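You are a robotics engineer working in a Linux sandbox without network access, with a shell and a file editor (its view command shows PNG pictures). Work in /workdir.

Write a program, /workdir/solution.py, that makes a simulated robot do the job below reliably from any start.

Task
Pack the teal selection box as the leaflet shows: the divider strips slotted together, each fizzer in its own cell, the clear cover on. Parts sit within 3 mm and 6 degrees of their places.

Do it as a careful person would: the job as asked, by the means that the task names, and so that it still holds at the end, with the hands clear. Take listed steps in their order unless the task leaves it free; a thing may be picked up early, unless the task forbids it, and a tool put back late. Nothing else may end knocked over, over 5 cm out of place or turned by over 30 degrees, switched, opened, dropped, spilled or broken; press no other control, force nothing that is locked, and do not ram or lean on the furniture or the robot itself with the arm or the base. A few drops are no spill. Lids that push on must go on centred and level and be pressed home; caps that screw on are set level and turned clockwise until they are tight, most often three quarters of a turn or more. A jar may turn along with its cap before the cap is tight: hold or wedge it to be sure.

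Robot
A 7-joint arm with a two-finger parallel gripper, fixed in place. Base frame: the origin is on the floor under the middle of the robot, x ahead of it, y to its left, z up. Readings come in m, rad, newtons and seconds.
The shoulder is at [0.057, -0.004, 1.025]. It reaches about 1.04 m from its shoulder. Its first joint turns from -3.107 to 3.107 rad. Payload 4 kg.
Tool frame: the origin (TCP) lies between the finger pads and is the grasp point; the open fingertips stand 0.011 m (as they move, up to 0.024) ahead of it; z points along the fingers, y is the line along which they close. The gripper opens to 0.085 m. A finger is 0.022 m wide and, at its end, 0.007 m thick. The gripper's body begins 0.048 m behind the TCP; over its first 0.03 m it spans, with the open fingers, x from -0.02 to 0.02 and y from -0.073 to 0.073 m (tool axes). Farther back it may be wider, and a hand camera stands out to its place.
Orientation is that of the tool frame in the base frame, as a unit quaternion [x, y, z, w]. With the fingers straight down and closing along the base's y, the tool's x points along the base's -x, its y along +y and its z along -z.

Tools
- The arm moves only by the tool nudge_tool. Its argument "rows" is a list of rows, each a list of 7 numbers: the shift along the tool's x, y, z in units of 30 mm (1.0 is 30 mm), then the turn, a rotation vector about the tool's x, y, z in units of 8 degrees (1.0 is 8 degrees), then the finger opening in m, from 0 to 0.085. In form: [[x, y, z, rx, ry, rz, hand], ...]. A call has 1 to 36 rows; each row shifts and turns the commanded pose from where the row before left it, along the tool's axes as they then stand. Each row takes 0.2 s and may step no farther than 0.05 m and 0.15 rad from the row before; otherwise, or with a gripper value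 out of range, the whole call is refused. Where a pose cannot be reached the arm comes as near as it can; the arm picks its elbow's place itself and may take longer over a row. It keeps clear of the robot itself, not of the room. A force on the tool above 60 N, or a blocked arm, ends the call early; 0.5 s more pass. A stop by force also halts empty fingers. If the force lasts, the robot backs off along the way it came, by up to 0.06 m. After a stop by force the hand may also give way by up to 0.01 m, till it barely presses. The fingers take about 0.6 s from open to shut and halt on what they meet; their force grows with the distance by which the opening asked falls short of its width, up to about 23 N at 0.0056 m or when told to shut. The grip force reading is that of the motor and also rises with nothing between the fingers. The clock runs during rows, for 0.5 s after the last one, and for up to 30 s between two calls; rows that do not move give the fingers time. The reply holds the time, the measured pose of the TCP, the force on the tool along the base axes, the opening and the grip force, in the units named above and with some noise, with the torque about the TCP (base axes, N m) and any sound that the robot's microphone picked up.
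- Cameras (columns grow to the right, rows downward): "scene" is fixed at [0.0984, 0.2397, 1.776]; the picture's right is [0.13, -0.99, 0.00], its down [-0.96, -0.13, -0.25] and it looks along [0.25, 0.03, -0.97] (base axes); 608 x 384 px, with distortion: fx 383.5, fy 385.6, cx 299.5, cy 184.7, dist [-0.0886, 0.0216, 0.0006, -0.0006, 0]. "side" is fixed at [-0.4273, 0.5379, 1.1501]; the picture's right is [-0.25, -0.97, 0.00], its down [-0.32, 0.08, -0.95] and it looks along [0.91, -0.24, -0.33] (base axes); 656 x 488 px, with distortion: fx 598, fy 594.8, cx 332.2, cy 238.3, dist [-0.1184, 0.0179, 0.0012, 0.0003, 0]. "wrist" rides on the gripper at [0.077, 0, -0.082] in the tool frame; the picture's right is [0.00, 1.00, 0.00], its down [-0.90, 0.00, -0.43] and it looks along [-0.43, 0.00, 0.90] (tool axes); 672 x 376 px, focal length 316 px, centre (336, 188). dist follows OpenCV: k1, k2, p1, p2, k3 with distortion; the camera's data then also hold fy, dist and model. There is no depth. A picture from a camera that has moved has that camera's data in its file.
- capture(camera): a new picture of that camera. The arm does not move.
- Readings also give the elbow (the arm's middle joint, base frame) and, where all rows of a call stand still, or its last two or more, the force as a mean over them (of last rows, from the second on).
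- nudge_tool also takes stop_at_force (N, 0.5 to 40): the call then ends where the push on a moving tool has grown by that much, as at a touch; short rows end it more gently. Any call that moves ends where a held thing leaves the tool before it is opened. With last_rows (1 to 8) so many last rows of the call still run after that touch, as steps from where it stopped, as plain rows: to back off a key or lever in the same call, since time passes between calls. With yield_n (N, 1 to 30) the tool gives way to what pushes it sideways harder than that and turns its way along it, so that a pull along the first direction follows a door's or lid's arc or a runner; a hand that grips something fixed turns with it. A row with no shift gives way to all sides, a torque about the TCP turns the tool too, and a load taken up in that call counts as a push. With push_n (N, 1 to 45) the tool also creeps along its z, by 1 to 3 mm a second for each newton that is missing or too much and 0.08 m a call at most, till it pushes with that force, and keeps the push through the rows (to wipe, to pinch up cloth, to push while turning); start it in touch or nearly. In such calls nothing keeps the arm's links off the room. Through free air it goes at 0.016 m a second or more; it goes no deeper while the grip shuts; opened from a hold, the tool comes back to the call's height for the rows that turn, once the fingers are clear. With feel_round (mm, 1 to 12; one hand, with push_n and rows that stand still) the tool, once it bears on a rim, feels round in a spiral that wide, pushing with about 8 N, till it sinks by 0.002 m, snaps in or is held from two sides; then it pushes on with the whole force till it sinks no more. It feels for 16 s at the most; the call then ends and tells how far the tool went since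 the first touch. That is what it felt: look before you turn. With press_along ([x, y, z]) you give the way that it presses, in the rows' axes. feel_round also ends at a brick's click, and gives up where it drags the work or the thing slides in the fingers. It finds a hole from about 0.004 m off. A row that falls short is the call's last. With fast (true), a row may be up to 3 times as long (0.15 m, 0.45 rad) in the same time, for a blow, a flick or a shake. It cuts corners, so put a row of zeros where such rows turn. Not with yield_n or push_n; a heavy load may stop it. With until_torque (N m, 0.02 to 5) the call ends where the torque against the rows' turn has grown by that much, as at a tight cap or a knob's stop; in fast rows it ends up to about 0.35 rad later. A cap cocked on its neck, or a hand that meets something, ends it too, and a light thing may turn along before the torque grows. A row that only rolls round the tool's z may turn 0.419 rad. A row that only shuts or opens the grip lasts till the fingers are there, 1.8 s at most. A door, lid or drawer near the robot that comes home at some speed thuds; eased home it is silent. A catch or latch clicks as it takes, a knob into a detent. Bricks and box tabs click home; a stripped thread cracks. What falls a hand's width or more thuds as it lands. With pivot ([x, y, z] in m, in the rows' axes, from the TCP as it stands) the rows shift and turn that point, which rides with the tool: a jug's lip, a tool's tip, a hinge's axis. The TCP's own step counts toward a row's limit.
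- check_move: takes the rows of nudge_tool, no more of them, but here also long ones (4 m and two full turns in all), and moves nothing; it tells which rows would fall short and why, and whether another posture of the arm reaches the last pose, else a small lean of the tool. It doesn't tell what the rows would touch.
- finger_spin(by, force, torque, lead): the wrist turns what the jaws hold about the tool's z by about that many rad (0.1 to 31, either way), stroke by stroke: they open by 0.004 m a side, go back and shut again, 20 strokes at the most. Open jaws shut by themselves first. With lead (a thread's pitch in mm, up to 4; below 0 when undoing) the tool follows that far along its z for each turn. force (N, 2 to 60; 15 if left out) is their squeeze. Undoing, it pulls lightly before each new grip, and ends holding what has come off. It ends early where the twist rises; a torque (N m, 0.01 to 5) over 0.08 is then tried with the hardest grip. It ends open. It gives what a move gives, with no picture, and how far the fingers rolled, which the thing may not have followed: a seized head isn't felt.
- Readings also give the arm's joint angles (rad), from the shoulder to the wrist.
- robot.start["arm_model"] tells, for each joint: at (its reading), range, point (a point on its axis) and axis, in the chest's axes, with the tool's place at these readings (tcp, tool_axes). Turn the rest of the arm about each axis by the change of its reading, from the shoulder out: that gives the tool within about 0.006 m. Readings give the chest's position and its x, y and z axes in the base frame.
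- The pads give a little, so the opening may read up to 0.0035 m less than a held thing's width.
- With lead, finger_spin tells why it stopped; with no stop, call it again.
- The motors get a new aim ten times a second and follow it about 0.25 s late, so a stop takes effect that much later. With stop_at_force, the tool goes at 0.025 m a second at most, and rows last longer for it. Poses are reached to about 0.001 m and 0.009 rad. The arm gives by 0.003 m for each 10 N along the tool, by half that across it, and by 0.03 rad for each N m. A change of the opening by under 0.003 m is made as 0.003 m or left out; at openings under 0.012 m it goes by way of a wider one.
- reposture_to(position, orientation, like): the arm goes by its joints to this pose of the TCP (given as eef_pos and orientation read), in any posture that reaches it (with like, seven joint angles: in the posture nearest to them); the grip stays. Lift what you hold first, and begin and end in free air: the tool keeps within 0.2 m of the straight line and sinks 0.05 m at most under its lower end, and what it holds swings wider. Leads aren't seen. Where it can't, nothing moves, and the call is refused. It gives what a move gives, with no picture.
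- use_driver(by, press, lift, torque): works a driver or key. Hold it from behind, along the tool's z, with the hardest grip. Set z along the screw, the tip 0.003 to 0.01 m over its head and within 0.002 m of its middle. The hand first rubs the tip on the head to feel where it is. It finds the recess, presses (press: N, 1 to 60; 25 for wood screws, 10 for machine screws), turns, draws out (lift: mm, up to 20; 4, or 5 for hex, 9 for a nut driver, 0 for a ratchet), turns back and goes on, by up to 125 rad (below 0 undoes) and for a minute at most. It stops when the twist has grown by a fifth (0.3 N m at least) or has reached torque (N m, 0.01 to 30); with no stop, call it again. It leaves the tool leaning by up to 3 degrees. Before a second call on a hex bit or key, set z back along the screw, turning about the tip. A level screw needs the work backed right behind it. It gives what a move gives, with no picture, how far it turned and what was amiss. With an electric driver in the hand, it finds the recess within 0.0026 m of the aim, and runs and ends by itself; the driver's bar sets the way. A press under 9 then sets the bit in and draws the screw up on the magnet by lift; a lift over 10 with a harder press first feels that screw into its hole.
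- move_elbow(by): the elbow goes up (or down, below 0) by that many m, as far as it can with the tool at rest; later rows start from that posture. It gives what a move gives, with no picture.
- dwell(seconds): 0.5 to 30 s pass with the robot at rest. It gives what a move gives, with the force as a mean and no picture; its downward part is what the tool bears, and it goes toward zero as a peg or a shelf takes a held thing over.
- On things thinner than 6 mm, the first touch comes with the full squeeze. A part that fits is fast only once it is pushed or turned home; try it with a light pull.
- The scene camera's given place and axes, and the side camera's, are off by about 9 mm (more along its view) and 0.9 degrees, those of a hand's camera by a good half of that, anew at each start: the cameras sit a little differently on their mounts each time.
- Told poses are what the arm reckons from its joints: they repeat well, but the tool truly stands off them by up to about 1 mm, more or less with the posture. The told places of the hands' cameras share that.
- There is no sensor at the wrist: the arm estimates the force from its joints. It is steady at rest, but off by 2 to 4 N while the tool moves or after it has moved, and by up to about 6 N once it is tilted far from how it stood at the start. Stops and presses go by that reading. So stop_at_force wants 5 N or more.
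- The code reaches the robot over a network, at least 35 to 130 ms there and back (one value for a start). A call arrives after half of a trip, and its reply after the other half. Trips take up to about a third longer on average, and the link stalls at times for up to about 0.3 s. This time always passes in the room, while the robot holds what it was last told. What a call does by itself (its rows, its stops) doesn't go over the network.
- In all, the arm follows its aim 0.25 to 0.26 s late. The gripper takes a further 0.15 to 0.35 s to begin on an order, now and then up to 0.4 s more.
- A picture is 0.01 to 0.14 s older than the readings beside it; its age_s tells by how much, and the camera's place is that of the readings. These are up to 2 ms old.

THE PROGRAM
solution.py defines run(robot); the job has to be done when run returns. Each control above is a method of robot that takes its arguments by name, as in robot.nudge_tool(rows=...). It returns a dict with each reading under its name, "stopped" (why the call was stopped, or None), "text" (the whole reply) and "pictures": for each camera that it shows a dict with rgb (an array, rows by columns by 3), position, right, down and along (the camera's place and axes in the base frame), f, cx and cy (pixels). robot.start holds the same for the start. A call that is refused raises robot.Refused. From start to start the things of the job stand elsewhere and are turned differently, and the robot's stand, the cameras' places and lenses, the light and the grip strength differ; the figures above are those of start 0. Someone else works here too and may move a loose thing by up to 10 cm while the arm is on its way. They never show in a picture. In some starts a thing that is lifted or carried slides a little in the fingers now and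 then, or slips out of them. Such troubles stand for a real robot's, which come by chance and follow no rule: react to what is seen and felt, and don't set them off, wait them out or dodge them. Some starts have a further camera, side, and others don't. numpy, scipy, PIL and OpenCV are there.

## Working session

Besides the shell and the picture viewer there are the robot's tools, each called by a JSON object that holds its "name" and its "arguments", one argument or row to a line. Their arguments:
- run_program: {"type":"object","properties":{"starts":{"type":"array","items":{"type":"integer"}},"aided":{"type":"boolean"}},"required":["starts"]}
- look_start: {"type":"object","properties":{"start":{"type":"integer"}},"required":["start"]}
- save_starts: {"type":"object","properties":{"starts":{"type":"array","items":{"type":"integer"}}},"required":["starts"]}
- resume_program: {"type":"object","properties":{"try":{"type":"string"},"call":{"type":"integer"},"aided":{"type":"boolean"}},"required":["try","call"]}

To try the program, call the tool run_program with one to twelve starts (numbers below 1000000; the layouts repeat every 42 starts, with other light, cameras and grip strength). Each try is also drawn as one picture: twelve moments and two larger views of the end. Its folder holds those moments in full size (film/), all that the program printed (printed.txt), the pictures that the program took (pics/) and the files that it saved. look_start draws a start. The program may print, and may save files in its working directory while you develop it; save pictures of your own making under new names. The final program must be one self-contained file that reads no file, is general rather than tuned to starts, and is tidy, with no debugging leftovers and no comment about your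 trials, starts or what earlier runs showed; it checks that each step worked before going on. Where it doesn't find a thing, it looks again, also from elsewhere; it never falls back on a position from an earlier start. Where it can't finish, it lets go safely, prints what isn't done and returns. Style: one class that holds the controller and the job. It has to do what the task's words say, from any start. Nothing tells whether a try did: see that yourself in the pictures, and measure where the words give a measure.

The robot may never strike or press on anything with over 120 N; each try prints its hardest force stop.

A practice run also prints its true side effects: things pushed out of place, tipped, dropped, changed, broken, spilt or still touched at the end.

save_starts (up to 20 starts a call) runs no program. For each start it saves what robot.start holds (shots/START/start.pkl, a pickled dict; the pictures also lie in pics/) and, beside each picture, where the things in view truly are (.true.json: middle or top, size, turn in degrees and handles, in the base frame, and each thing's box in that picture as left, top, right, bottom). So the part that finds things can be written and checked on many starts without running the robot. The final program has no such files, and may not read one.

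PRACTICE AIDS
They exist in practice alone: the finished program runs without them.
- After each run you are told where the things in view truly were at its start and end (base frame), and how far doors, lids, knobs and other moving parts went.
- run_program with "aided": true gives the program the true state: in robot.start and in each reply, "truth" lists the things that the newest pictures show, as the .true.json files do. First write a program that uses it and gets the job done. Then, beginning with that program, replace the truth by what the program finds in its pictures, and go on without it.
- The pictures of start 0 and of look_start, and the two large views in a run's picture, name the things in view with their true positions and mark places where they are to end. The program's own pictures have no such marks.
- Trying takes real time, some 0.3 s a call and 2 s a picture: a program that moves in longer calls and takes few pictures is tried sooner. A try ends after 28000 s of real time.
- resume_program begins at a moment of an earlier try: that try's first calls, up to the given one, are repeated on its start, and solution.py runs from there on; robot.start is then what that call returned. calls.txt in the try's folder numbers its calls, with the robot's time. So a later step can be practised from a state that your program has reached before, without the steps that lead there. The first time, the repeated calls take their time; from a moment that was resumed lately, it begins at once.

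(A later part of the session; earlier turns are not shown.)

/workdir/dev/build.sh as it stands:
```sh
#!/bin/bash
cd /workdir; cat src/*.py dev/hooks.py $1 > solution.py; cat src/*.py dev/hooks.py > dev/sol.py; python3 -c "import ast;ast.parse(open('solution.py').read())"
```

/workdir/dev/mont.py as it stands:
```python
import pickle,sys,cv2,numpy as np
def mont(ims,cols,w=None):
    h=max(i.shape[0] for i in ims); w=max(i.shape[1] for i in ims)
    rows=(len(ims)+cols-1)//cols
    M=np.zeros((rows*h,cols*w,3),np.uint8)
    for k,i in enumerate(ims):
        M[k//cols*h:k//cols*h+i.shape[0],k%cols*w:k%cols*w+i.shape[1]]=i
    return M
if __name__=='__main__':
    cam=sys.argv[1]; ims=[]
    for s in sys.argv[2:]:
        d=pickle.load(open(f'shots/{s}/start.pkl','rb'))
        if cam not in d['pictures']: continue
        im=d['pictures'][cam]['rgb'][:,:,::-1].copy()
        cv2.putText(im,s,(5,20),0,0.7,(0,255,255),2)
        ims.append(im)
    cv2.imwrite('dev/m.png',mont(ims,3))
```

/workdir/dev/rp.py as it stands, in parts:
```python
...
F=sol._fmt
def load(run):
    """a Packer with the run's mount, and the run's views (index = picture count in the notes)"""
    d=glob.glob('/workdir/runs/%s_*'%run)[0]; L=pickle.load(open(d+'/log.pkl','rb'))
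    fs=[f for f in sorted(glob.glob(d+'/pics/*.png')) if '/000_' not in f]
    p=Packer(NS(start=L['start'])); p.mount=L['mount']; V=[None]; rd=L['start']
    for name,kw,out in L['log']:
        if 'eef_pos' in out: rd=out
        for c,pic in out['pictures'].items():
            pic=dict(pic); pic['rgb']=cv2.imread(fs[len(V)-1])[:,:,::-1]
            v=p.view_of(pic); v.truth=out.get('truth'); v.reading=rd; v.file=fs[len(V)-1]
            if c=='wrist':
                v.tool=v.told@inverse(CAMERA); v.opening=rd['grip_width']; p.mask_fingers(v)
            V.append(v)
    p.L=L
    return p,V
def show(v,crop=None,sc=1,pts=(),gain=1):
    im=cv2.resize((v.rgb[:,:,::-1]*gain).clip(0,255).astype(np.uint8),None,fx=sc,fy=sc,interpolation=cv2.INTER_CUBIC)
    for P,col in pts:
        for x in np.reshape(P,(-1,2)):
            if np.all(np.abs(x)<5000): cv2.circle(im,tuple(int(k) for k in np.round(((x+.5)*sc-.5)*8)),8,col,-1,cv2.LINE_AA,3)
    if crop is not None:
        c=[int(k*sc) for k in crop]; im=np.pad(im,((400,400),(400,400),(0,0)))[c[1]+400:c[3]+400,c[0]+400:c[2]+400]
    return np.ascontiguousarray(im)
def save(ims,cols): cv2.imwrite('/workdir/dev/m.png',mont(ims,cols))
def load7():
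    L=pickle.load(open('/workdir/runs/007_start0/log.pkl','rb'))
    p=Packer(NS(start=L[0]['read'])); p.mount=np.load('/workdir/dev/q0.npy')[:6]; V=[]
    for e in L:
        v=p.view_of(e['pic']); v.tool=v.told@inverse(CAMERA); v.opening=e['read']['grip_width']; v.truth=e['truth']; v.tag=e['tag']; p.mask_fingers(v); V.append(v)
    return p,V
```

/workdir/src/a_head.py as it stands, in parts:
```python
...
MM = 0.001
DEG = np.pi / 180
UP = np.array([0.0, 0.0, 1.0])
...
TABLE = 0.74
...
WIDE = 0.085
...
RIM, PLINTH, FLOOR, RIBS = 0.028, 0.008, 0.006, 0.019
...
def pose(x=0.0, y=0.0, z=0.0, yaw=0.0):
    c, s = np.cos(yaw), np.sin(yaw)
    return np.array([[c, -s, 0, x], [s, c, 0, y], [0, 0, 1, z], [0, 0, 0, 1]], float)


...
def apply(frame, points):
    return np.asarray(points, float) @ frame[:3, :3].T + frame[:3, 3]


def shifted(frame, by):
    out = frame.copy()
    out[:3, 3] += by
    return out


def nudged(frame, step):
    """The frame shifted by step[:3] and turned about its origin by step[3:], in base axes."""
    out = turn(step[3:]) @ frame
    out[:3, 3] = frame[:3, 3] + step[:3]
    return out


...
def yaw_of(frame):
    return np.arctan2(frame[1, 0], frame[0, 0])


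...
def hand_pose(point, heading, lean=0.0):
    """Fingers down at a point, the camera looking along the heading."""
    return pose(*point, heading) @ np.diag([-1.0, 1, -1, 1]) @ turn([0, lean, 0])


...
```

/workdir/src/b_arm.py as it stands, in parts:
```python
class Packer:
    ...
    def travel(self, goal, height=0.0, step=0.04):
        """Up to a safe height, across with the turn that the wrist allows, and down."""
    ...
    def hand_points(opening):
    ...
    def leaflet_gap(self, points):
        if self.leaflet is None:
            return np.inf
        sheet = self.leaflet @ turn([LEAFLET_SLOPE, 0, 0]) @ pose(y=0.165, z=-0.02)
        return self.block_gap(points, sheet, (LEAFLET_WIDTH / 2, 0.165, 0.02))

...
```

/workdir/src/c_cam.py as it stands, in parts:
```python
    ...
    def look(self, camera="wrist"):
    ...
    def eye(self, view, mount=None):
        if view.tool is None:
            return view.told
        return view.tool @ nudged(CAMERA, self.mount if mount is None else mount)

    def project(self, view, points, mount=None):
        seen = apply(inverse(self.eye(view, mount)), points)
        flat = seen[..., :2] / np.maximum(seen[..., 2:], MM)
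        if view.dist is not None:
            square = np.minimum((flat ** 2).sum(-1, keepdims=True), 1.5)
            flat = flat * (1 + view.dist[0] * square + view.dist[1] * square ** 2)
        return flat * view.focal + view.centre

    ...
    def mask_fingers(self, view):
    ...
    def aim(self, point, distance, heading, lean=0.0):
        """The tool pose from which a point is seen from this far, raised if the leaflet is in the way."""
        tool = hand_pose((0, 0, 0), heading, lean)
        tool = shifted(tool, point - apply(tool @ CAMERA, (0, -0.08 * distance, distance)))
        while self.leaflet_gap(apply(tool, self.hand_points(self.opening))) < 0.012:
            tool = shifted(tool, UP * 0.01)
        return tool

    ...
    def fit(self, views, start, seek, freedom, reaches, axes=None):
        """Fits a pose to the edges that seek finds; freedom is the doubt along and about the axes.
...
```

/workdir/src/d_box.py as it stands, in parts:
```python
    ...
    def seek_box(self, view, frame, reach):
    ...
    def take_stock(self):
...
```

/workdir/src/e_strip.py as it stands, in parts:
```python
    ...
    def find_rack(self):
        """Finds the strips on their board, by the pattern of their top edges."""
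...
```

View /workdir/dev/m.png

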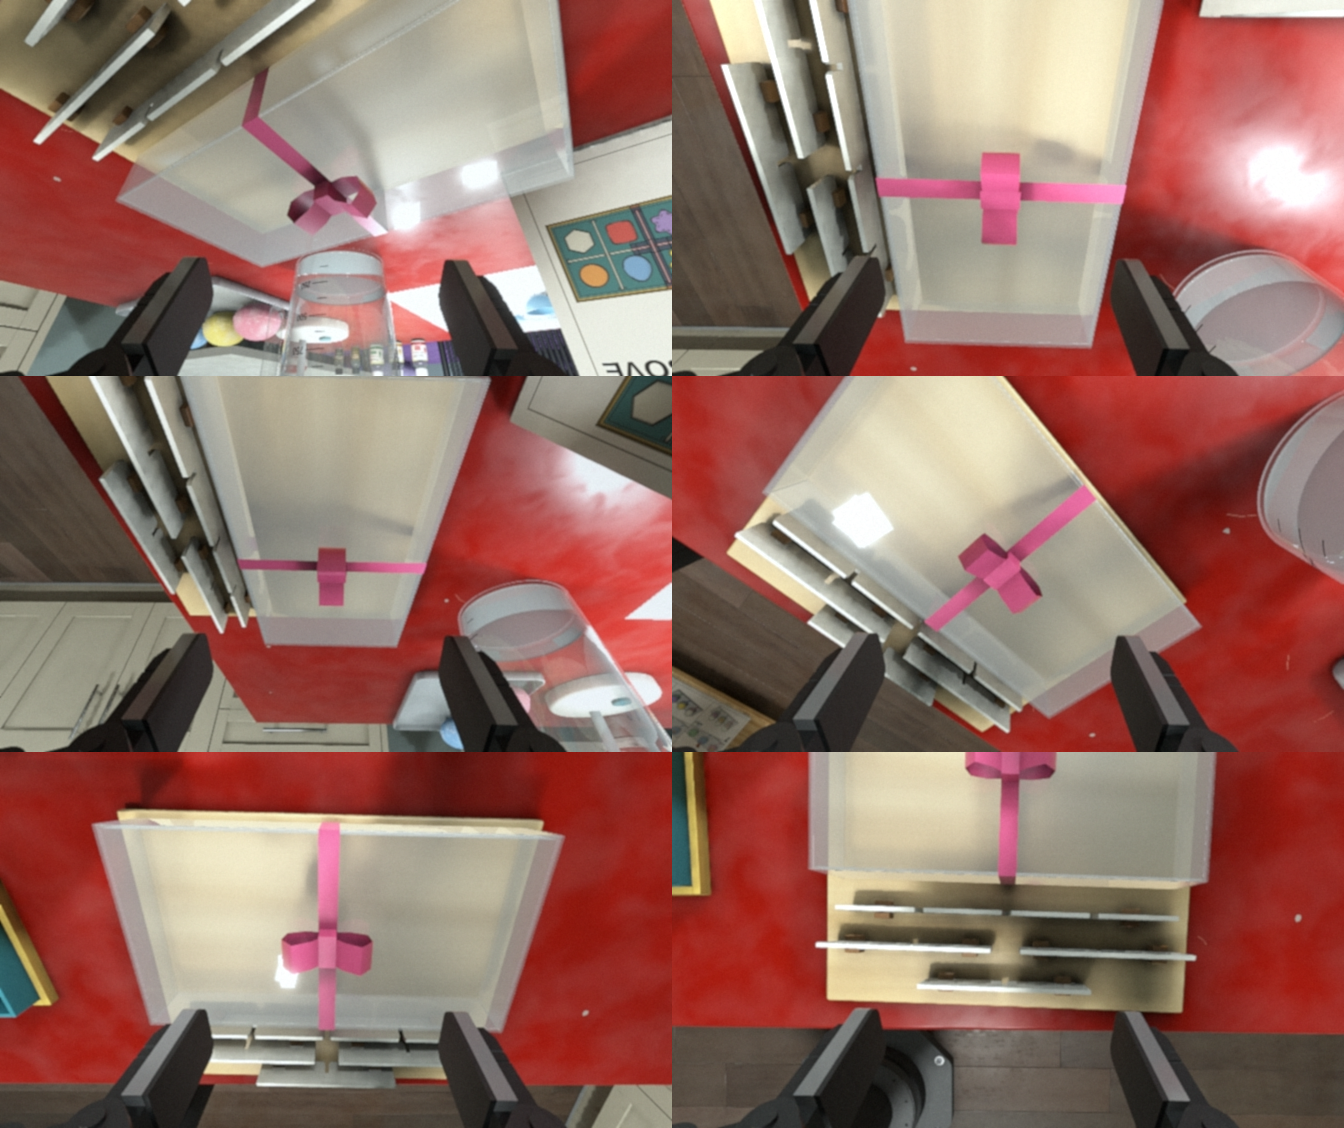

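```bash
cd /workdir; cat > dev/x_collect.py <<'E'

def _main(p):
    T = {}
    def upd(tr):
        for t in (tr["things"] if isinstance(tr, dict) else tr or []):
            T[t["name"]] = t
    upd(p.robot.start.get("truth"))
    p.take_stock()
    facing = yaw_of(p.leaflet) - np.pi / 2
    u, v = p.leaflet[:3, 0], p.leaflet[:3, 1]
    p.note("stock", p.box, p.leaflet)
    def shot(tag):
        view = p.look(); upd(p.robot.log[-1][2].get("truth")); p.note("TAG", tag); return view
    p.travel(p.aim(p.box[:3, 3] - 0.28 * u - 0.02 * v, 0.34, facing, 0.3), 0.15)
    shot("survey")
    for n in ("heart", "star", "egg", "round", "clover", "flower", "square", "hexagon"):
        t = T.get(n + " fizzer")
        if t is None: continue
        for side in (-1, 1):
            tool = shifted(p.aim(np.array(t["centre"]), 0.17, facing, 0.3), side * 0.05 * u)
            while p.leaflet_gap(apply(tool, p.hand_points(WIDE))) < 0.012:
                tool = shifted(tool, UP * 0.01)
            p.travel(tool, 0.09)
            shot(n)
    p.find_rack()
    t = T["selection box cover"]; c = np.array(t["centre"])
    head = t["yaw"] * DEG
    if np.array([np.cos(head), np.sin(head)]) @ u[:2] < 0: head += np.pi
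    p.travel(p.aim(c, 0.24, head, 0.3), 0.17); shot("cover")
    p.travel(hand_pose((c[0], c[1], TABLE + 0.12), head), 0.15); shot("cover")
E
dev/build.sh dev/x_collect.py
```

```text
(no output)
```

{"name": "run_program", "arguments": {
  "starts": [8,9,22,25,10,4],
  "aided": true
}}

```text
start 8: the program ran to its end; ended at 67 s after 57 calls; force stops 0; side effects: none; picture: runs/011_start8/film.png
truly, at the start (base frame, m): selection box middle [0.642, 0.326, 0.754], turned -53.0 degrees; long divider strip middle [0.777, 0.099, 0.758], turned -46.0 degrees; selection box cover middle [0.834, 0.153, 0.774], turned -46.0 degrees; short divider strip middle [0.718, 0.127, 0.758], turned -46.0 degrees; short divider strip middle [0.802, 0.039, 0.758], turned -46.0 degrees; short divider strip middle [0.743, 0.067, 0.758], turned -46.0 degrees; heart fizzer middle [0.483, 0.431, 0.763], turned -25.0 degrees; star fizzer middle [0.487, 0.566, 0.763], turned -103.0 degrees; egg fizzer middle [0.266, 0.494, 0.754], turned 137.0 degrees; round fizzer middle [0.349, 0.575, 0.763], turned -107.0 degrees; clover fizzer middle [0.46, 0.494, 0.763], turned -130.0 degrees; flower fizzer middle [0.447, 0.38, 0.763], turned 20.0 degrees; square fizzer middle [0.406, 0.625, 0.763], turned -123.0 degrees; hexagon fizzer middle [0.385, 0.505, 0.763], turned -117.0 degrees; fizzer board middle [0.439, 0.499, 0.744], turned -44.0 degrees
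truly, at the end (base frame, m): selection box middle [0.642, 0.326, 0.754], turned -53.0 degrees; long divider strip middle [0.777, 0.099, 0.758], turned -46.0 degrees; selection box cover middle [0.834, 0.153, 0.774], turned -46.0 degrees; short divider strip middle [0.718, 0.127, 0.758], turned -46.0 degrees; short divider strip middle [0.802, 0.039, 0.758], turned -46.0 degrees; short divider strip middle [0.743, 0.067, 0.758], turned -46.0 degrees; heart fizzer middle [0.483, 0.431, 0.763], turned -25.0 degrees; star fizzer middle [0.487, 0.566, 0.763], turned -103.0 degrees; egg fizzer middle [0.266, 0.494, 0.754], turned 137.0 degrees; round fizzer middle [0.349, 0.575, 0.763], turned -107.0 degrees; clover fizzer middle [0.46, 0.494, 0.763], turned -130.0 degrees; flower fizzer middle [0.447, 0.38, 0.763], turned 20.0 degrees; square fizzer middle [0.406, 0.625, 0.763], turned -123.0 degrees; hexagon fizzer middle [0.385, 0.505, 0.763], turned -117.0 degrees; strip and cover board middle [0.805, 0.127, 0.748], turned -46.0 degrees; measuring jug middle [1.054, 0.17, 0.812], turned -45.0 degrees
truly, parts that move: kitchen scale tare button slides from 0 (shut) to 2 (open) mm: -0 at the start, -0 to -0 on the way, -0 at the end
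real 87 s, cpu 4 s, 29 pictures

start 9: the program ran to its end; ended at 65 s after 57 calls; force stops 0; side effects: none; picture: runs/011_start9/film.png
truly, at the start (base frame, m): selection box middle [0.53, 0.375, 0.754], turned -45.0 degrees; long divider strip middle [0.662, 0.141, 0.758], turned -43.0 degrees; selection box cover middle [0.794, 0.132, 0.774], turned 142.0 degrees; short divider strip middle [0.602, 0.166, 0.758], turned -43.0 degrees; short divider strip middle [0.692, 0.083, 0.758], turned -43.0 degrees; short divider strip middle [0.631, 0.107, 0.758], turned -43.0 degrees; heart fizzer middle [0.288, 0.579, 0.763], turned -60.0 degrees; star fizzer middle [0.432, 0.498, 0.763], turned -49.0 degrees; egg fizzer middle [0.204, 0.63, 0.754], turned 64.0 degrees; round fizzer middle [0.366, 0.444, 0.763], turned 29.0 degrees; clover fizzer middle [0.363, 0.606, 0.763], turned 52.0 degrees; flower fizzer middle [0.185, 0.566, 0.76], turned 33.0 degrees; square fizzer middle [0.308, 0.64, 0.763], turned -49.0 degrees; hexagon fizzer middle [0.248, 0.52, 0.763], turned -84.0 degrees; strip and cover board middle [0.69, 0.171, 0.748], turned -43.0 degrees
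truly, at the end (base frame, m): selection box middle [0.53, 0.375, 0.754], turned -45.0 degrees; long divider strip middle [0.662, 0.141, 0.758], turned -43.0 degrees; selection box cover middle [0.794, 0.132, 0.774], turned 142.0 degrees; short divider strip middle [0.602, 0.166, 0.758], turned -43.0 degrees; short divider strip middle [0.692, 0.083, 0.758], turned -43.0 degrees; short divider strip middle [0.631, 0.107, 0.758], turned -43.0 degrees; heart fizzer middle [0.317, 0.537, 0.763], turned -62.0 degrees; star fizzer middle [0.432, 0.498, 0.763], turned -49.0 degrees; egg fizzer middle [0.204, 0.63, 0.754], turned 64.0 degrees; round fizzer middle [0.366, 0.444, 0.763], turned 29.0 degrees; clover fizzer middle [0.363, 0.606, 0.763], turned 52.0 degrees; flower fizzer middle [0.185, 0.566, 0.76], turned 33.0 degrees; square fizzer middle [0.308, 0.64, 0.763], turned -49.0 degrees; hexagon fizzer middle [0.248, 0.52, 0.763], turned -84.0 degrees; strip and cover board middle [0.69, 0.171, 0.748], turned -43.0 degrees; measuring jug middle [0.947, 0.205, 0.812], turned -45.0 degrees
truly, parts that move: kitchen scale tare button slides from 0 (shut) to 2 (open) mm: -0 at the start, -0 to -0 on the way, -0 at the end
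real 86 s, cpu 4 s, 29 pictures

start 22: the program ran to its end; ended at 65 s after 57 calls; force stops 0; side effects: none; picture: runs/011_start22/film.png
truly, at the start (base frame, m): selection box middle [0.601, 0.375, 0.754], turned -45.0 degrees; long divider strip middle [0.742, 0.132, 0.758], turned -49.0 degrees; selection box cover middle [0.802, 0.184, 0.774], turned -49.0 degrees; short divider strip middle [0.685, 0.163, 0.758], turned -49.0 degrees; short divider strip middle [0.764, 0.071, 0.758], turned -49.0 degrees; short divider strip middle [0.707, 0.102, 0.758], turned -49.0 degrees; heart fizzer middle [0.475, 0.454, 0.763], turned 140.0 degrees; star fizzer middle [0.417, 0.607, 0.763], turned -81.0 degrees; egg fizzer middle [0.387, 0.455, 0.763], turned 74.0 degrees; round fizzer middle [0.363, 0.565, 0.763], turned 119.0 degrees; clover fizzer middle [0.469, 0.574, 0.763], turned -54.0 degrees; flower fizzer middle [0.413, 0.393, 0.76], turned -166.0 degrees; square fizzer middle [0.413, 0.69, 0.755], turned -61.0 degrees; hexagon fizzer middle [0.311, 0.521, 0.763], turned -119.0 degrees; fizzer board middle [0.401, 0.546, 0.744], turned -45.0 degrees; leaflet middle [0.736, 0.511, 0.873], turned -45.0 degrees
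truly, at the end (base frame, m): selection box middle [0.601, 0.375, 0.754], turned -45.0 degrees; long divider strip middle [0.742, 0.132, 0.758], turned -49.0 degrees; selection box cover middle [0.802, 0.184, 0.774], turned -49.0 degrees; short divider strip middle [0.685, 0.163, 0.758], turned -49.0 degrees; short divider strip middle [0.764, 0.071, 0.758], turned -49.0 degrees; short divider strip middle [0.707, 0.102, 0.758], turned -49.0 degrees; heart fizzer middle [0.475, 0.454, 0.763], turned 140.0 degrees; star fizzer middle [0.417, 0.607, 0.763], turned -81.0 degrees; egg fizzer middle [0.387, 0.455, 0.763], turned 74.0 degrees; round fizzer middle [0.363, 0.565, 0.763], turned 119.0 degrees; clover fizzer middle [0.469, 0.574, 0.763], turned -54.0 degrees; flower fizzer middle [0.413, 0.393, 0.76], turned -166.0 degrees; square fizzer middle [0.413, 0.69, 0.755], turned -61.0 degrees; hexagon fizzer middle [0.311, 0.521, 0.763], turned -119.0 degrees; strip and cover board middle [0.772, 0.158, 0.748], turned -49.0 degrees; measuring jug middle [1.018, 0.205, 0.812], turned -45.0 degrees
truly, parts that move: kitchen scale tare button slides from 0 (shut) to 2 (open) mm: -0 at the start, -0 to -0 on the way, -0 at the end
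real 86 s, cpu 4 s, 29 pictures

start 25: the program ran to its end; ended at 65 s after 57 calls; force stops 0; side effects: none; picture: runs/011_start25/film.png
truly, at the start (base frame, m): selection box middle [0.534, 0.451, 0.754], turned -47.0 degrees; long divider strip middle [0.673, 0.218, 0.758], turned -45.0 degrees; selection box cover middle [0.729, 0.274, 0.774], turned -45.0 degrees; short divider strip middle [0.614, 0.245, 0.758], turned -45.0 degrees; short divider strip middle [0.7, 0.159, 0.758], turned -45.0 degrees; short divider strip middle [0.641, 0.186, 0.758], turned -45.0 degrees; heart fizzer middle [0.35, 0.452, 0.758], turned -7.0 degrees; star fizzer middle [0.395, 0.556, 0.763], turned -46.0 degrees; egg fizzer middle [0.306, 0.55, 0.763], turned -47.0 degrees; round fizzer middle [0.346, 0.677, 0.763], turned 43.0 degrees; clover fizzer middle [0.383, 0.616, 0.763], turned -52.0 degrees; flower fizzer middle [0.356, 0.514, 0.763], turned -52.0 degrees; square fizzer middle [0.276, 0.772, 0.755], turned 35.0 degrees; hexagon fizzer middle [0.255, 0.602, 0.763], turned -158.0 degrees; strip and cover board middle [0.701, 0.246, 0.748], turned -45.0 degrees; leaflet middle [0.666, 0.581, 0.873], turned -45.0 degrees
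truly, at the end (base frame, m): selection box middle [0.534, 0.451, 0.754], turned -47.0 degrees; long divider strip middle [0.673, 0.218, 0.758], turned -45.0 degrees; selection box cover middle [0.729, 0.274, 0.774], turned -45.0 degrees; short divider strip middle [0.614, 0.245, 0.758], turned -45.0 degrees; short divider strip middle [0.7, 0.159, 0.758], turned -45.0 degrees; short divider strip middle [0.641, 0.186, 0.758], turned -45.0 degrees; heart fizzer middle [0.35, 0.452, 0.758], turned -7.0 degrees; star fizzer middle [0.395, 0.556, 0.763], turned -46.0 degrees; egg fizzer middle [0.306, 0.55, 0.763], turned -47.0 degrees; round fizzer middle [0.346, 0.677, 0.763], turned 43.0 degrees; clover fizzer middle [0.383, 0.616, 0.763], turned -52.0 degrees; flower fizzer middle [0.356, 0.514, 0.763], turned -52.0 degrees; square fizzer middle [0.276, 0.772, 0.755], turned 35.0 degrees; hexagon fizzer middle [0.255, 0.602, 0.763], turned -158.0 degrees; strip and cover board middle [0.701, 0.246, 0.748], turned -45.0 degrees; measuring jug middle [0.947, 0.276, 0.812], turned -45.0 degrees
truly, parts that move: kitchen scale tare button slides from 0 (shut) to 2 (open) mm: -0 at the start, -0 to -0 on the way, -0 at the end
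real 92 s, cpu 4 s, 29 pictures

start 10: the program ran to its end; ended at 64 s after 59 calls; force stops 0; side effects: none; picture: runs/011_start10/film.png
truly, at the start (base frame, m): selection box middle [0.498, 0.419, 0.754], turned 48.0 degrees; long divider strip middle [0.663, 0.209, 0.758], turned -47.0 degrees; selection box cover middle [0.721, 0.263, 0.774], turned -47.0 degrees; short divider strip middle [0.605, 0.238, 0.758], turned -47.0 degrees; short divider strip middle [0.688, 0.149, 0.758], turned -47.0 degrees; short divider strip middle [0.629, 0.178, 0.758], turned -47.0 degrees; heart fizzer middle [0.365, 0.535, 0.763], turned -96.0 degrees; star fizzer middle [0.292, 0.768, 0.76], turned -62.0 degrees; egg fizzer middle [0.253, 0.604, 0.763], turned 99.0 degrees; round fizzer middle [0.328, 0.668, 0.763], turned -83.0 degrees; clover fizzer middle [0.395, 0.634, 0.763], turned -123.0 degrees; flower fizzer middle [0.218, 0.673, 0.763], turned -44.0 degrees; square fizzer middle [0.287, 0.524, 0.76], turned -130.0 degrees; hexagon fizzer middle [0.339, 0.471, 0.76], turned 39.0 degrees; strip and cover board middle [0.693, 0.236, 0.748], turned -47.0 degrees
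truly, at the end (base frame, m): selection box middle [0.498, 0.419, 0.754], turned 48.0 degrees; long divider strip middle [0.663, 0.209, 0.758], turned -47.0 degrees; selection box cover middle [0.721, 0.263, 0.774], turned -47.0 degrees; short divider strip middle [0.605, 0.238, 0.758], turned -47.0 degrees; short divider strip middle [0.688, 0.149, 0.758], turned -47.0 degrees; short divider strip middle [0.629, 0.178, 0.758], turned -47.0 degrees; heart fizzer middle [0.365, 0.535, 0.763], turned -96.0 degrees; star fizzer middle [0.292, 0.768, 0.76], turned -62.0 degrees; egg fizzer middle [0.253, 0.604, 0.763], turned 99.0 degrees; round fizzer middle [0.328, 0.668, 0.763], turned -83.0 degrees; clover fizzer middle [0.395, 0.634, 0.763], turned -123.0 degrees; flower fizzer middle [0.218, 0.673, 0.763], turned -44.0 degrees; square fizzer middle [0.287, 0.524, 0.76], turned -130.0 degrees; hexagon fizzer middle [0.339, 0.471, 0.76], turned 39.0 degrees; strip and cover board middle [0.693, 0.236, 0.748], turned -47.0 degrees; measuring jug middle [0.947, 0.276, 0.812], turned -45.0 degrees
truly, parts that move: kitchen scale tare button slides from 0 (shut) to 2 (open) mm: -0 at the start, -0 to -0 on the way, -0 at the end
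real 86 s, cpu 4 s, 30 pictures

start 4: the program ran to its end; ended at 64 s after 57 calls; force stops 0; side effects: none; picture: runs/011_start4/film.png
truly, at the start (base frame, m): selection box middle [0.553, 0.252, 0.754], turned -42.0 degrees; long divider strip middle [0.712, 0.028, 0.758], turned -47.0 degrees; selection box cover middle [0.845, 0.019, 0.772], turned 133.0 degrees; short divider strip middle [0.653, 0.057, 0.759], turned -47.0 degrees; short divider strip middle [0.737, -0.032, 0.759], turned -47.0 degrees; short divider strip middle [0.678, -0.003, 0.759], turned -47.0 degrees; heart fizzer middle [0.371, 0.369, 0.763], turned -150.0 degrees; star fizzer middle [0.451, 0.401, 0.763], turned -50.0 degrees; egg fizzer middle [0.264, 0.49, 0.763], turned -50.0 degrees; round fizzer middle [0.369, 0.496, 0.763], turned -50.0 degrees; clover fizzer middle [0.409, 0.448, 0.763], turned -50.0 degrees; flower fizzer middle [0.288, 0.557, 0.761], turned -112.0 degrees; square fizzer middle [0.425, 0.521, 0.756], turned -131.0 degrees; hexagon fizzer middle [0.269, 0.424, 0.763], turned -167.0 degrees; strip and cover board middle [0.741, 0.055, 0.748], turned -47.0 degrees; leaflet middle [0.701, 0.405, 0.873], turned -45.0 degrees
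truly, at the end (base frame, m): selection box middle [0.553, 0.252, 0.754], turned -42.0 degrees; long divider strip middle [0.712, 0.028, 0.758], turned -47.0 degrees; selection box cover middle [0.845, 0.019, 0.772], turned 133.0 degrees; short divider strip middle [0.653, 0.057, 0.759], turned -47.0 degrees; short divider strip middle [0.737, -0.032, 0.759], turned -47.0 degrees; short divider strip middle [0.678, -0.003, 0.759], turned -47.0 degrees; heart fizzer middle [0.371, 0.369, 0.763], turned -150.0 degrees; star fizzer middle [0.451, 0.401, 0.763], turned -50.0 degrees; egg fizzer middle [0.264, 0.49, 0.763], turned -50.0 degrees; round fizzer middle [0.369, 0.496, 0.763], turned -50.0 degrees; clover fizzer middle [0.409, 0.448, 0.763], turned -50.0 degrees; flower fizzer middle [0.288, 0.557, 0.761], turned -112.0 degrees; square fizzer middle [0.425, 0.521, 0.756], turned -131.0 degrees; hexagon fizzer middle [0.269, 0.424, 0.763], turned -167.0 degrees; strip and cover board middle [0.741, 0.055, 0.748], turned -47.0 degrees; measuring jug middle [0.983, 0.099, 0.812], turned -45.0 degrees
truly, parts that move: kitchen scale tare button slides from 0 (shut) to 2 (open) mm: -0 at the start, -0 to -0 on the way, -0 at the end
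real 94 s, cpu 4 s, 29 pictures
```

```bash
cd /workdir; ls runs; for d in runs/01[1-9]*; do echo $d; grep -v TAG $d/notes.txt; done
```

```text
002_start1
005_start0
006_start0
007_start0
008_start0
009_start0
010_start0
011_start10
011_start22
011_start25
011_start4
011_start8
011_start9
runs/011_start10
15/8 calibration [0.44 -1.44 -0.77] [0.35 0.15 -0.41] [0.98 0.92 0.74 0.92 1.00 0.99] 0.30 <499.6 421.3 740.0 | 0.00 0.00 48.07>
17/9 label 0.99 0.97
19/10 label 0.86 0
19/10 stock <499.5 422.0 740.0 | 0.00 0.00 48.08> <596.5 509.9 740.0 | 0.00 0.00 -45.18>
55/28 rack 0.89 <663.0 209.4 769.5 | 0.00 0.00 -46.68>
runs/011_start22
15/8 calibration [2.91 3.06 -2.07] [0.51 -0.17 -1.18] [0.89 0.99 0.72 0.85 0.91 0.81] 0.33 <600.9 374.4 740.0 | 0.00 0.00 135.99>
17/9 label 0.84 0
17/9 stock <598.8 377.0 740.0 | -0.00 0.00 -43.96> <667.5 442.6 740.0 | 0.00 0.00 -44.73>
53/27 rack 0.84 <741.4 129.8 769.5 | 0.00 0.00 -47.73>
runs/011_start25
15/8 calibration [-6.44 -3.34 4.79] [-0.05368 0.50 -1.67] [0.76 0.98 0.80 0.74 0.69 0.86] 0.25 <534.4 450.3 740.0 | 0.00 0.00 134.14>
17/9 label 0.78 0
17/9 stock <531.7 452.8 740.0 | -0.00 0.00 -46.17> <597.8 514.9 740.0 | 0.00 0.00 -44.81>
53/27 rack 0.86 <672.8 216.2 769.5 | 0.00 0.00 -43.31>
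runs/011_start4
15/8 calibration [4.09 -0.20 -11.13] [-0.17 -0.24 -0.01588] [0.91 0.93 0.87 0.90 0.95 0.84] 0.32 <552.6 251.2 740.0 | 0.00 0.00 137.95>
17/9 label 0.87 0
17/9 stock <552.3 252.4 740.0 | -0.00 0.00 -41.96> <633.2 334.7 740.0 | 0.00 0.00 -44.78>
53/27 rack 0.89 <712.6 25.5 769.5 | 0.00 0.00 -47.78>
runs/011_start8
15/8 calibration [-6.97 0.19 11.14] [-0.10 0.54 -1.75] [0.88 0.99 0.92 0.75 0.70 0.75] 0.50 <642.4 325.4 740.0 | 0.00 0.00 128.90>
17/9 label 0.83 0
17/9 stock <640.2 329.2 740.0 | -0.00 0.00 -51.03> <703.8 410.5 740.0 | 0.00 0.00 -44.97>
53/27 rack 0.84 <777.0 95.7 769.5 | 0.00 0.00 -44.97>
runs/011_start9
15/8 calibration [3.75 8.27 -6.63] [0.44 -0.60 0.73] [0.96 0.97 0.93 0.84 0.88 0.86] 0.35 <530.9 374.4 740.0 | 0.00 0.00 134.28>
17/9 label 0.85 0
17/9 stock <532.7 372.0 740.0 | -0.00 0.00 -45.64> <594.2 449.6 740.0 | 0.00 0.00 -45.25>
53/27 rack 0.86 <661.0 141.2 769.5 | 0.00 0.00 -43.75>
```

```bash
cd /workdir; cat > dev/design.py <<'E'
from rp import *
p,V=load('011_start8'[:3]) if False else load7()
p.leaflet=None; p.mount=np.zeros(6)
box=pose(0,0,TABLE,0); v0=V[1]
def mk(spin,dist,lean,off):
    t=shifted(p.aim(box[:3,3]+UP*RIM,dist,spin*DEG-np.pi/2,lean),(off[0],off[1],0))
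    v=NS(**vars(v0)); v.tool=t; v.free=np.ones_like(v0.free); v.opening=.085; p.mask_fingers(v); return v
def cov(specs):
    H=np.zeros((9,9)); H[:6,:6]=np.diag(1/np.r_[[.007]*3,[.012]*3]**2); ns=[]
    for s in specs:
        v=mk(*s); pts,pix,nrm,ok,seen=p.seek_box(v,box,3); t0=v.tool; ns.append(int(seen.sum()))
        def f(q):
            v.tool=nudged(t0,q[9:]); return (p.project(v,apply(pose(q[6],q[7],TABLE,q[8]),pts),q[:6])*nrm).sum(1)[seen]
        J=np.array([(f(np.eye(15)[i]*1e-6)-f(np.zeros(15)))/1e-6 for i in range(15)]).T
        C=np.eye(len(J))*.5**2+J[:,9:]@np.diag(np.r_[[.0003]*3,[.001]*3]**2)@J[:,9:].T
        H+=J[:,:9].T@np.linalg.solve(C,J[:,:9])
    s=np.sqrt(np.diag(np.linalg.inv(H))); print(s[:3]/MM,s[3:6]/DEG,s[6:8]/MM,s[8]/DEG,ns)
Z=(0,0)
cov([(0,.32,0,Z),(0,.19,0,Z),(-80,.23,0,Z),(-80,.21,.35,Z),(80,.21,.35,Z),(80,.23,0,Z)])
cov([(0,.32,0,Z),(0,.19,0,Z),(-90,.28,.2,(0,.14)),(-90,.28,.2,(0,-.14)),(90,.21,.35,Z),(90,.23,0,Z)])
cov([(0,.3,.2,(.14,0)),(0,.3,.2,(-.14,0)),(0,.17,0,Z),(-90,.28,.2,(0,.14)),(-90,.28,.2,(0,-.14)),(90,.21,.35,Z),(90,.23,0,Z)])
cov([(0,.3,.2,(.14,0)),(0,.3,.2,(-.14,0)),(0,.17,0,Z),(-90,.28,.2,(0,.14)),(-90,.22,0,(0,-.12)),(90,.21,.35,Z),(90,.23,0,(0,-.12))])
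cov([(0,.3,.2,(.14,0)),(0,.17,0,Z),(-90,.28,.2,(0,.14)),(-90,.22,0,(0,-.12)),(90,.21,.35,Z),(90,.23,0,(0,-.12))])
cov([(0,.3,.3,(.15,0)),(0,.3,0,(-.15,0)),(0,.17,0,Z),(-90,.21,.4,Z),(-90,.22,0,(0,-.12)),(90,.21,.4,Z),(90,.22,0,(0,-.12))])
cov([(0,.3,.3,(.15,0)),(0,.3,0,(-.15,0)),(0,.17,0,Z),(-90,.21,.4,Z),(-90,.28,0,(0,.14)),(90,.21,.4,Z),(90,.22,0,(0,-.12))])
E
cd dev; python3 design.py
```

```text
[0.264 0.477 0.16 ] [0.093 0.055 0.378] [0.16  0.153] 0.3800661163023521 [144, 127, 123, 115, 114, 123]
[0.287 0.309 0.169] [0.061 0.054 0.109] [0.164 0.151] 0.11122129605168947 [144, 127, 126, 125, 118, 118]
[0.264 0.245 0.16 ] [0.047 0.05  0.077] [0.156 0.146] 0.07820675653682672 [144, 144, 125, 126, 125, 118, 118]
[0.257 0.23  0.157] [0.044 0.046 0.078] [0.161 0.147] 0.07972508093605865 [144, 144, 125, 126, 98, 118, 100]
[0.263 0.248 0.164] [0.048 0.048 0.091] [0.169 0.154] 0.0930602640216099 [144, 125, 126, 98, 118, 100]
[0.246 0.232 0.15 ] [0.045 0.046 0.086] [0.16  0.142] 0.08652029734220673 [144, 144, 125, 120, 98, 120, 98]
[0.252 0.235 0.157] [0.046 0.048 0.083] [0.152 0.145] 0.08285756448233908 [144, 144, 125, 120, 126, 120, 98]
```

```bash
cd /workdir; sed -i "s|d=glob.glob('/workdir/runs/%s_\*'%run)\[0\]|d=glob.glob('/workdir/runs/%s_*'%run if '_' not in run else '/workdir/runs/'+run.replace('_','_start'))[0]|" dev/rp.py; cat > dev/t5.py <<'E'
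from rp import *
def calib(p,views,box):
    p.mount=np.zeros(6)
    frames=[p.fit([v],box,p.seek_box,(0.01,0.01,0.005,0,0,0.05),(20,10,5))[0] for v in views]
    for reach in (5,4,3,3):
        found=[p.seek_box(v,f,reach) for v,f in zip(views,frames)]
        def errors(q,sep=False):
            frame=pose(q[6],q[7],TABLE,q[8])
            e=[((p.project(v,apply(frame,pt),q[:6])-px)*n).sum(1)[ok&seen] for v,(pt,px,n,ok,seen) in zip(views,found)]
            return e if sep else np.concatenate(e)
        start=np.r_[p.mount,box[:2,3],yaw_of(box)]
        q=least_squares(errors,least_squares(errors,start,x_scale=0.01,loss="soft_l1").x,x_scale=0.01,loss="cauchy",f_scale=0.5).x
        p.mount,box=q[:6],pose(q[6],q[7],TABLE,q[8]); frames=[box]*len(views)
    print(F(q[:3]/MM),F(q[3:6]/DEG),F(box),np.median(np.abs(errors(q))),[ '%.2f'%np.mean(e) for e in errors(q,True)])
    return box,found,errors(q,True)
for r,b in (('011_8',(.642,.326,-53)),('011_25',(.534,.451,-47)),('011_22',(.601,.375,-45)),('011_9',(.53,.375,-45))):
    p,V=load(r); print(r,b)
    calib(p,V[3:9],pose(b[0],b[1],TABLE,b[2]*DEG))
    box,found,E=calib(p,V[3:10],pose(b[0],b[1],TABLE,b[2]*DEG))
    if r=='011_8':
        ims=[]
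        for v,(pt,px,n,ok,seen),e in zip(V[3:10],found,E):
            at=p.project(v,apply(box,pt))[ok&seen]
            ims.append(show(v,pts=[(at,(0,255,255)),(at-n[ok&seen]*e[:,None]*15,(255,0,255))]))
        save(ims[:6],2)
E
cd dev; python3 t5.py
```

```text
011_8 (0.642, 0.326, -53)
[-7.50 0.54 10.91] [-0.00357 0.65 -1.96] <642.3 325.2 740.0 | 0.00 0.00 -50.96> 0.48674664767838266 ['0.52', '-0.13', '-0.28', '-0.58', '-0.09', '0.50']
[-6.78 1.49 11.55] [-0.30 0.50 -0.12] <642.5 325.6 740.0 | 0.00 0.00 -52.72> 0.36801253239752024 ['0.64', '0.03', '-0.23', '-0.38', '-0.14', '0.30', '0.12']
011_25 (0.534, 0.451, -47)
[-6.44 -3.28 4.81] [-0.06401 0.51 -1.60] <534.4 450.3 740.0 | 0.00 0.00 -45.93> 0.2638217590634982 ['0.54', '-0.00', '0.02', '-0.67', '-0.55', '0.27']
[-6.13 -3.09 5.24] [-0.46 0.40 -0.30] <534.5 450.2 740.0 | 0.00 0.00 -47.29> 0.2587418460322737 ['0.53', '0.16', '0.10', '-0.54', '-0.48', '0.35', '0.19']
011_22 (0.601, 0.375, -45)
[2.87 3.01 -2.07] [0.45 -0.17 -1.07] <601.0 374.3 740.0 | 0.00 0.00 -44.12> 0.33396091252972904 ['0.47', '0.01', '0.20', '-0.42', '0.00', '-0.34']
[2.84 4.11 -1.77] [0.33 -0.19 0.05082] <601.0 374.3 740.0 | 0.00 0.00 -45.21> 0.36802032028525355 ['0.56', '0.15', '0.23', '-0.61', '0.06', '-0.28', '0.10']
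011_9 (0.53, 0.375, -45)
[4.21 8.29 -6.23] [0.75 -0.64 -0.15] <531.0 374.8 740.0 | 0.00 0.00 -44.75> 0.3961183759145397 ['0.20', '-0.19', '0.12', '-0.62', '0.28', '-0.21']
[4.38 5.54 -6.28] [0.18 -0.65 -0.39] <531.0 374.9 740.0 | 0.00 0.00 -44.63> 0.37968067187479654 ['0.05', '-0.26', '0.14', '-0.22', '0.44', '-0.26', '0.33']
```

View /workdir/dev/m.png

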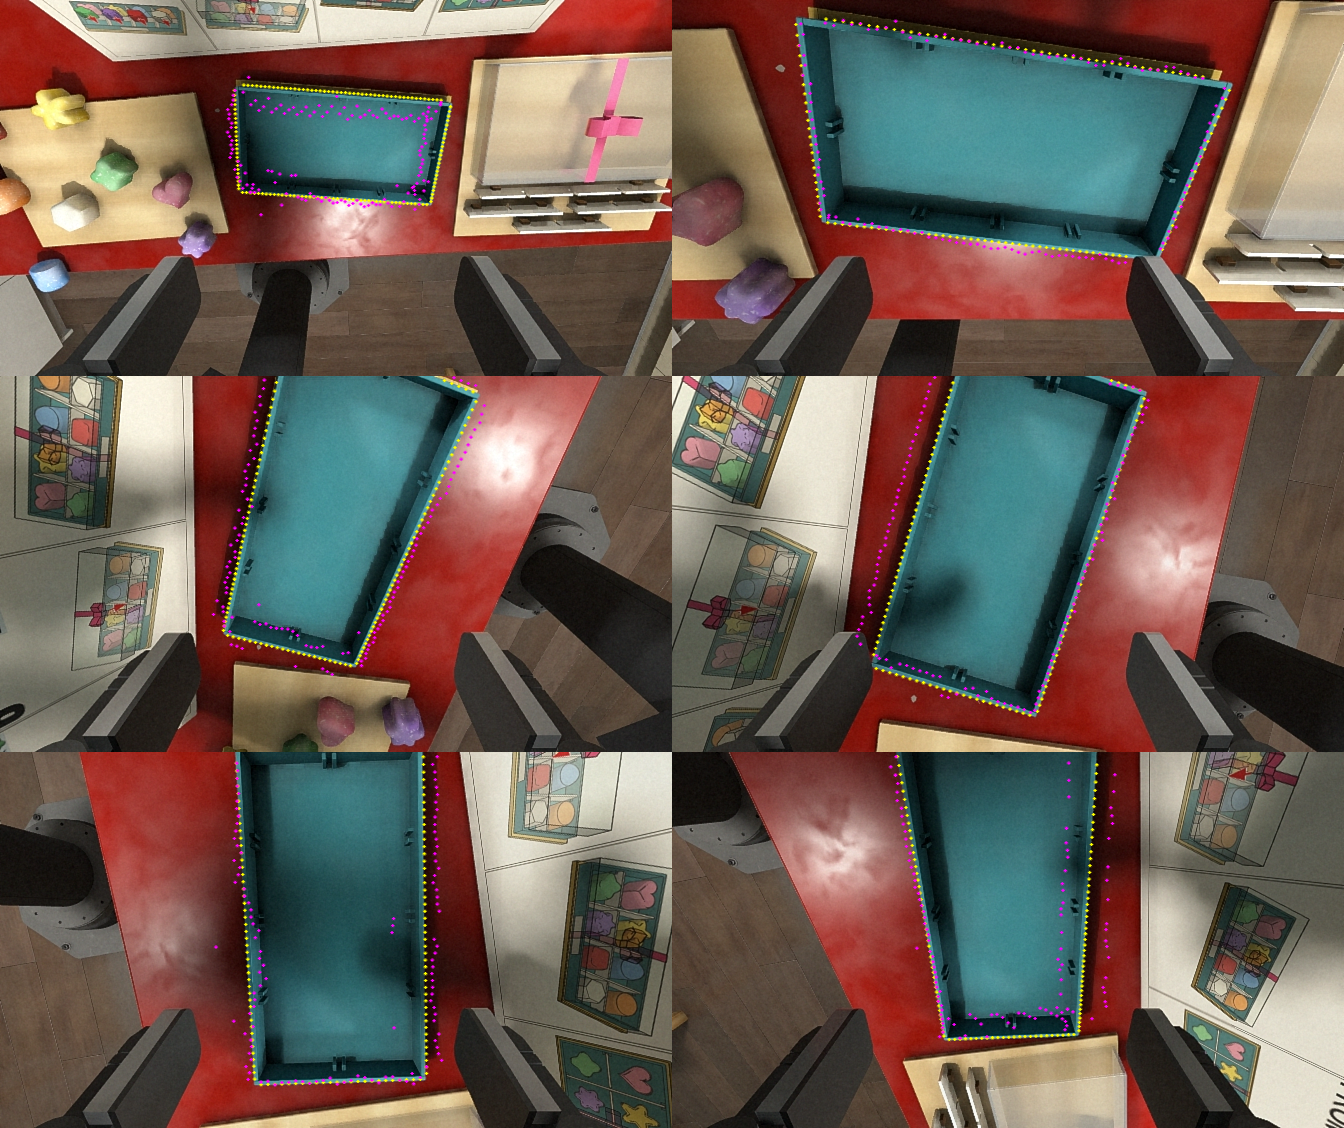

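```bash
cd /workdir; cat > dev/t5.py <<'E'
from rp import *
def calib(p,views,box):
    p.mount=np.zeros(6)
    frames=[p.fit([v],box,p.seek_box,(0.01,0.01,0.005,0,0,0.05),(20,10,5))[0] for v in views]
    for reach in (5,4,3,3):
        found=[p.seek_box(v,f,reach) for v,f in zip(views,frames)]
        def errors(q,sep=False):
            frame=pose(q[6],q[7],TABLE,q[8])
            e=[((p.project(v,apply(frame,pt),q[:6])-px)*n).sum(1)[ok&seen] for v,(pt,px,n,ok,seen) in zip(views,found)]
            return e if sep else np.concatenate(e)
        start=np.r_[p.mount,box[:2,3],yaw_of(box)]
        q=least_squares(errors,start,x_scale=0.01,loss="soft_l1",f_scale=0.5).x
        p.mount,box=q[:6],pose(q[6],q[7],TABLE,q[8]); frames=[box]*len(views)
    e=errors(q)
    print('  ',F(q[:3]/MM),F(q[3:6]/DEG),F(box),'%.2f %.2f'%(np.median(np.abs(e)),np.sqrt(np.mean(np.minimum(e**2,4)))),len(e),' '.join('%.2f'%np.mean(e) for e in errors(q,True)))
old=sol.teal_cue
D=[(load(r),b) for r,b in (('011_8',(.642,.326,-53)),('011_25',(.534,.451,-47)),('011_22',(.601,.375,-45)),('011_9',(.53,.375,-45)),('011_4',(.553,.252,-42)),('010',(.465,.358,-44)))]
def lin(k):
    return lambda rgb:(k*(rgb[...,1]+rgb[...,2])-rgb[...,0],old(rgb)[1])
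def gam(k,g):
    def f(rgb):
        x=(rgb/128)**g*128/g
        return k*(x[...,1]+x[...,2])-x[...,0],old(rgb)[1]
    return f
for name,c in (('k.22',lin(.22)),('k.35',lin(.35)),('k.5',lin(.5)),('k.7',lin(.7)),('k.5g2',gam(.5,2.2))):
    sol.teal_cue=c; print(name)
    for (p,V),b in D: calib(p,V[3:10],pose(b[0],b[1],TABLE,b[2]*DEG))
E
cd dev; python3 t5.py
```

```text
k.22
   [-7.01 2.03 11.42] [-0.21 0.53 -0.11] <642.4 325.4 740.0 | 0.00 0.00 -52.74> 0.41 0.80 870 0.62 -0.07 -0.23 -0.42 -0.06 0.64 0.18
   [-6.32 -3.03 5.09] [-0.49 0.47 -0.18] <534.6 450.2 740.0 | 0.00 0.00 -47.40> 0.30 0.83 858 0.61 0.13 0.03 -0.60 -0.47 0.38 0.15
   [2.62 4.21 -1.72] [0.31 -0.15 0.08663] <601.1 374.3 740.0 | 0.00 0.00 -45.29> 0.37 0.85 906 0.57 0.22 0.25 -0.84 0.08 -0.26 0.14
   [4.45 5.23 -5.84] [-0.01278 -0.63 -0.14] <531.5 374.8 740.0 | 0.00 0.00 -44.87> 0.43 0.79 898 0.08 0.01 0.26 -0.46 0.06 -0.24 0.28
   [4.13 0.34 -10.98] [-0.14 -0.26 0.33] <552.6 251.3 740.0 | 0.00 0.00 -42.39> 0.29 0.68 910 0.18 -0.02 0.17 0.16 0.07 -0.34 0.15
   [4.49 4.95 1.71] [0.68 -0.61 0.04822] <464.7 359.3 740.0 | 0.00 0.00 -44.02> 0.23 0.76 906 0.10 0.15 -0.03 -0.62 -0.03 -0.34 0.17
k.35
   [-7.25 2.39 11.58] [-0.14 0.67 0.04647] <642.6 325.2 740.0 | 0.00 0.00 -52.88> 0.26 0.47 872 0.22 0.18 -0.22 -0.32 -0.10 -0.31 -0.05
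   [-6.51 -2.63 5.22] [-0.41 0.57 -0.11] <534.6 450.1 740.0 | 0.00 0.00 -47.45> 0.21 0.49 857 0.33 0.26 -0.19 -0.35 -0.27 0.19 0.03
   [1.62 3.89 -1.24] [0.28 0.05701 -0.05688] <601.1 374.4 740.0 | 0.00 0.00 -45.18> 0.25 0.52 908 0.33 0.42 -0.16 -0.31 0.02 -0.13 0.07
   [2.93 5.14 -5.47] [-0.07333 -0.24 -0.04614] <531.6 374.7 740.0 | 0.00 0.00 -45.08> 0.21 0.49 898 -0.07 0.28 0.01 -0.17 0.15 -0.35 -0.01
   [3.14 0.43 -10.54] [-0.14 -0.05915 0.27] <552.8 251.4 740.0 | 0.00 0.00 -42.34> 0.17 0.38 910 -0.01 0.16 -0.15 -0.02 0.03 -0.17 0.08
   [3.83 4.93 1.90] [0.69 -0.44 0.03179] <464.7 359.2 740.0 | 0.00 0.00 -44.02> 0.20 0.37 906 -0.02 0.28 -0.14 -0.19 -0.08 -0.17 0.11
k.5
   [-6.90 2.80 11.39] [-0.03089 0.63 0.06501] <642.5 325.1 740.0 | 0.00 0.00 -52.86> 0.17 0.30 872 0.30 0.19 -0.14 -0.19 0.05 -0.17 0.03
   [-6.03 -2.42 5.25] [-0.34 0.49 -0.11] <534.5 450.0 740.0 | 0.00 0.00 -47.44> 0.17 0.27 858 0.05 0.29 -0.02 -0.17 -0.09 0.02 -0.01
   [1.40 3.71 -1.19] [0.26 0.09663 -0.11] <601.1 374.4 740.0 | 0.00 0.00 -45.13> 0.18 0.42 906 0.24 0.42 -0.07 -0.15 -0.09 -0.05 0.04
   [2.84 5.33 -5.82] [0.0423 -0.21 -0.20] <531.4 374.8 740.0 | 0.00 0.00 -44.90> 0.13 0.37 899 -0.04 0.11 0.01 0.01 -0.02 -0.11 0.08
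   [3.09 0.40 -10.51] [-0.11 -0.03994 0.20] <552.8 251.4 740.0 | 0.00 0.00 -42.27> 0.14 0.23 910 -0.04 0.20 -0.08 -0.05 -0.08 -0.06 0.09
   [3.69 4.87 2.04] [0.69 -0.40 -0.01887] <464.7 359.2 740.0 | 0.00 0.00 -43.97> 0.22 0.31 906 -0.16 0.32 -0.22 -0.09 -0.14 -0.06 0.12
k.7
   [-6.83 2.92 11.32] [0.0001102 0.63 0.07822] <642.5 325.1 740.0 | 0.00 0.00 -52.86> 0.18 0.40 872 0.51 0.19 -0.10 -0.18 0.06 -0.13 0.24
   [-5.85 -2.39 5.30] [-0.32 0.46 -0.13] <534.5 450.0 740.0 | 0.00 0.00 -47.43> 0.16 0.29 859 0.02 0.32 0.03 -0.13 -0.06 -0.06 0.08
   [1.38 3.67 -1.13] [0.26 0.10 -0.12] <601.1 374.4 740.0 | 0.00 0.00 -45.12> 0.17 0.45 906 0.17 0.56 -0.04 -0.12 -0.12 -0.01 0.10
   [2.88 5.32 -5.91] [0.05518 -0.20 -0.24] <531.5 374.8 740.0 | 0.00 0.00 -44.88> 0.15 0.38 900 -0.01 0.08 -0.03 0.03 -0.08 -0.04 0.29
   [3.04 0.36 -10.49] [-0.0989 -0.02392 0.14] <552.8 251.4 740.0 | 0.00 0.00 -42.20> 0.14 0.25 909 -0.09 0.21 -0.04 -0.07 -0.12 -0.02 0.18
   [3.59 4.85 2.10] [0.70 -0.38 -0.04339] <464.7 359.2 740.0 | 0.00 0.00 -43.94> 0.24 0.35 906 -0.25 0.40 -0.26 -0.05 -0.17 -0.01 0.21
k.5g2
   [-6.27 3.14 10.70] [0.03283 0.56 0.12] <642.4 325.1 740.0 | 0.00 0.00 -52.90> 0.17 0.49 871 0.69 0.06 -0.07 -0.15 0.13 -0.02 -0.09
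   [-5.56 -1.98 4.32] [-0.28 0.50 0.03892] <534.4 450.0 740.0 | 0.00 0.00 -47.58> 0.18 0.54 842 0.81 0.08 0.12 -0.07 -0.02 0.07 -0.18
   [2.01 4.10 -1.98] [0.34 0.04606 -0.05084] <601.0 374.3 740.0 | 0.00 0.00 -45.15> 0.20 0.72 900 0.89 0.96 0.10 -0.03 -0.08 -0.10 -0.12
   [4.95 5.98 -6.42] [0.14 -0.49 -0.05096] <531.4 374.7 740.0 | 0.00 0.00 -44.99> 0.18 0.63 837 0.08 0.89 0.08 0.04 -0.22 -0.31 -0.07
   [3.48 0.72 -11.22] [-0.07071 -0.07138 0.31] <552.7 251.3 740.0 | 0.00 0.00 -42.35> 0.14 0.46 826 0.05 0.77 0.06 0.06 0.02 -0.05 -0.11
   [3.88 5.40 1.12] [0.80 -0.37 0.02376] <464.6 359.1 740.0 | 0.00 0.00 -43.98> 0.15 0.62 889 0.78 0.90 -0.11 0.10 -0.11 0.03 -0.05
```

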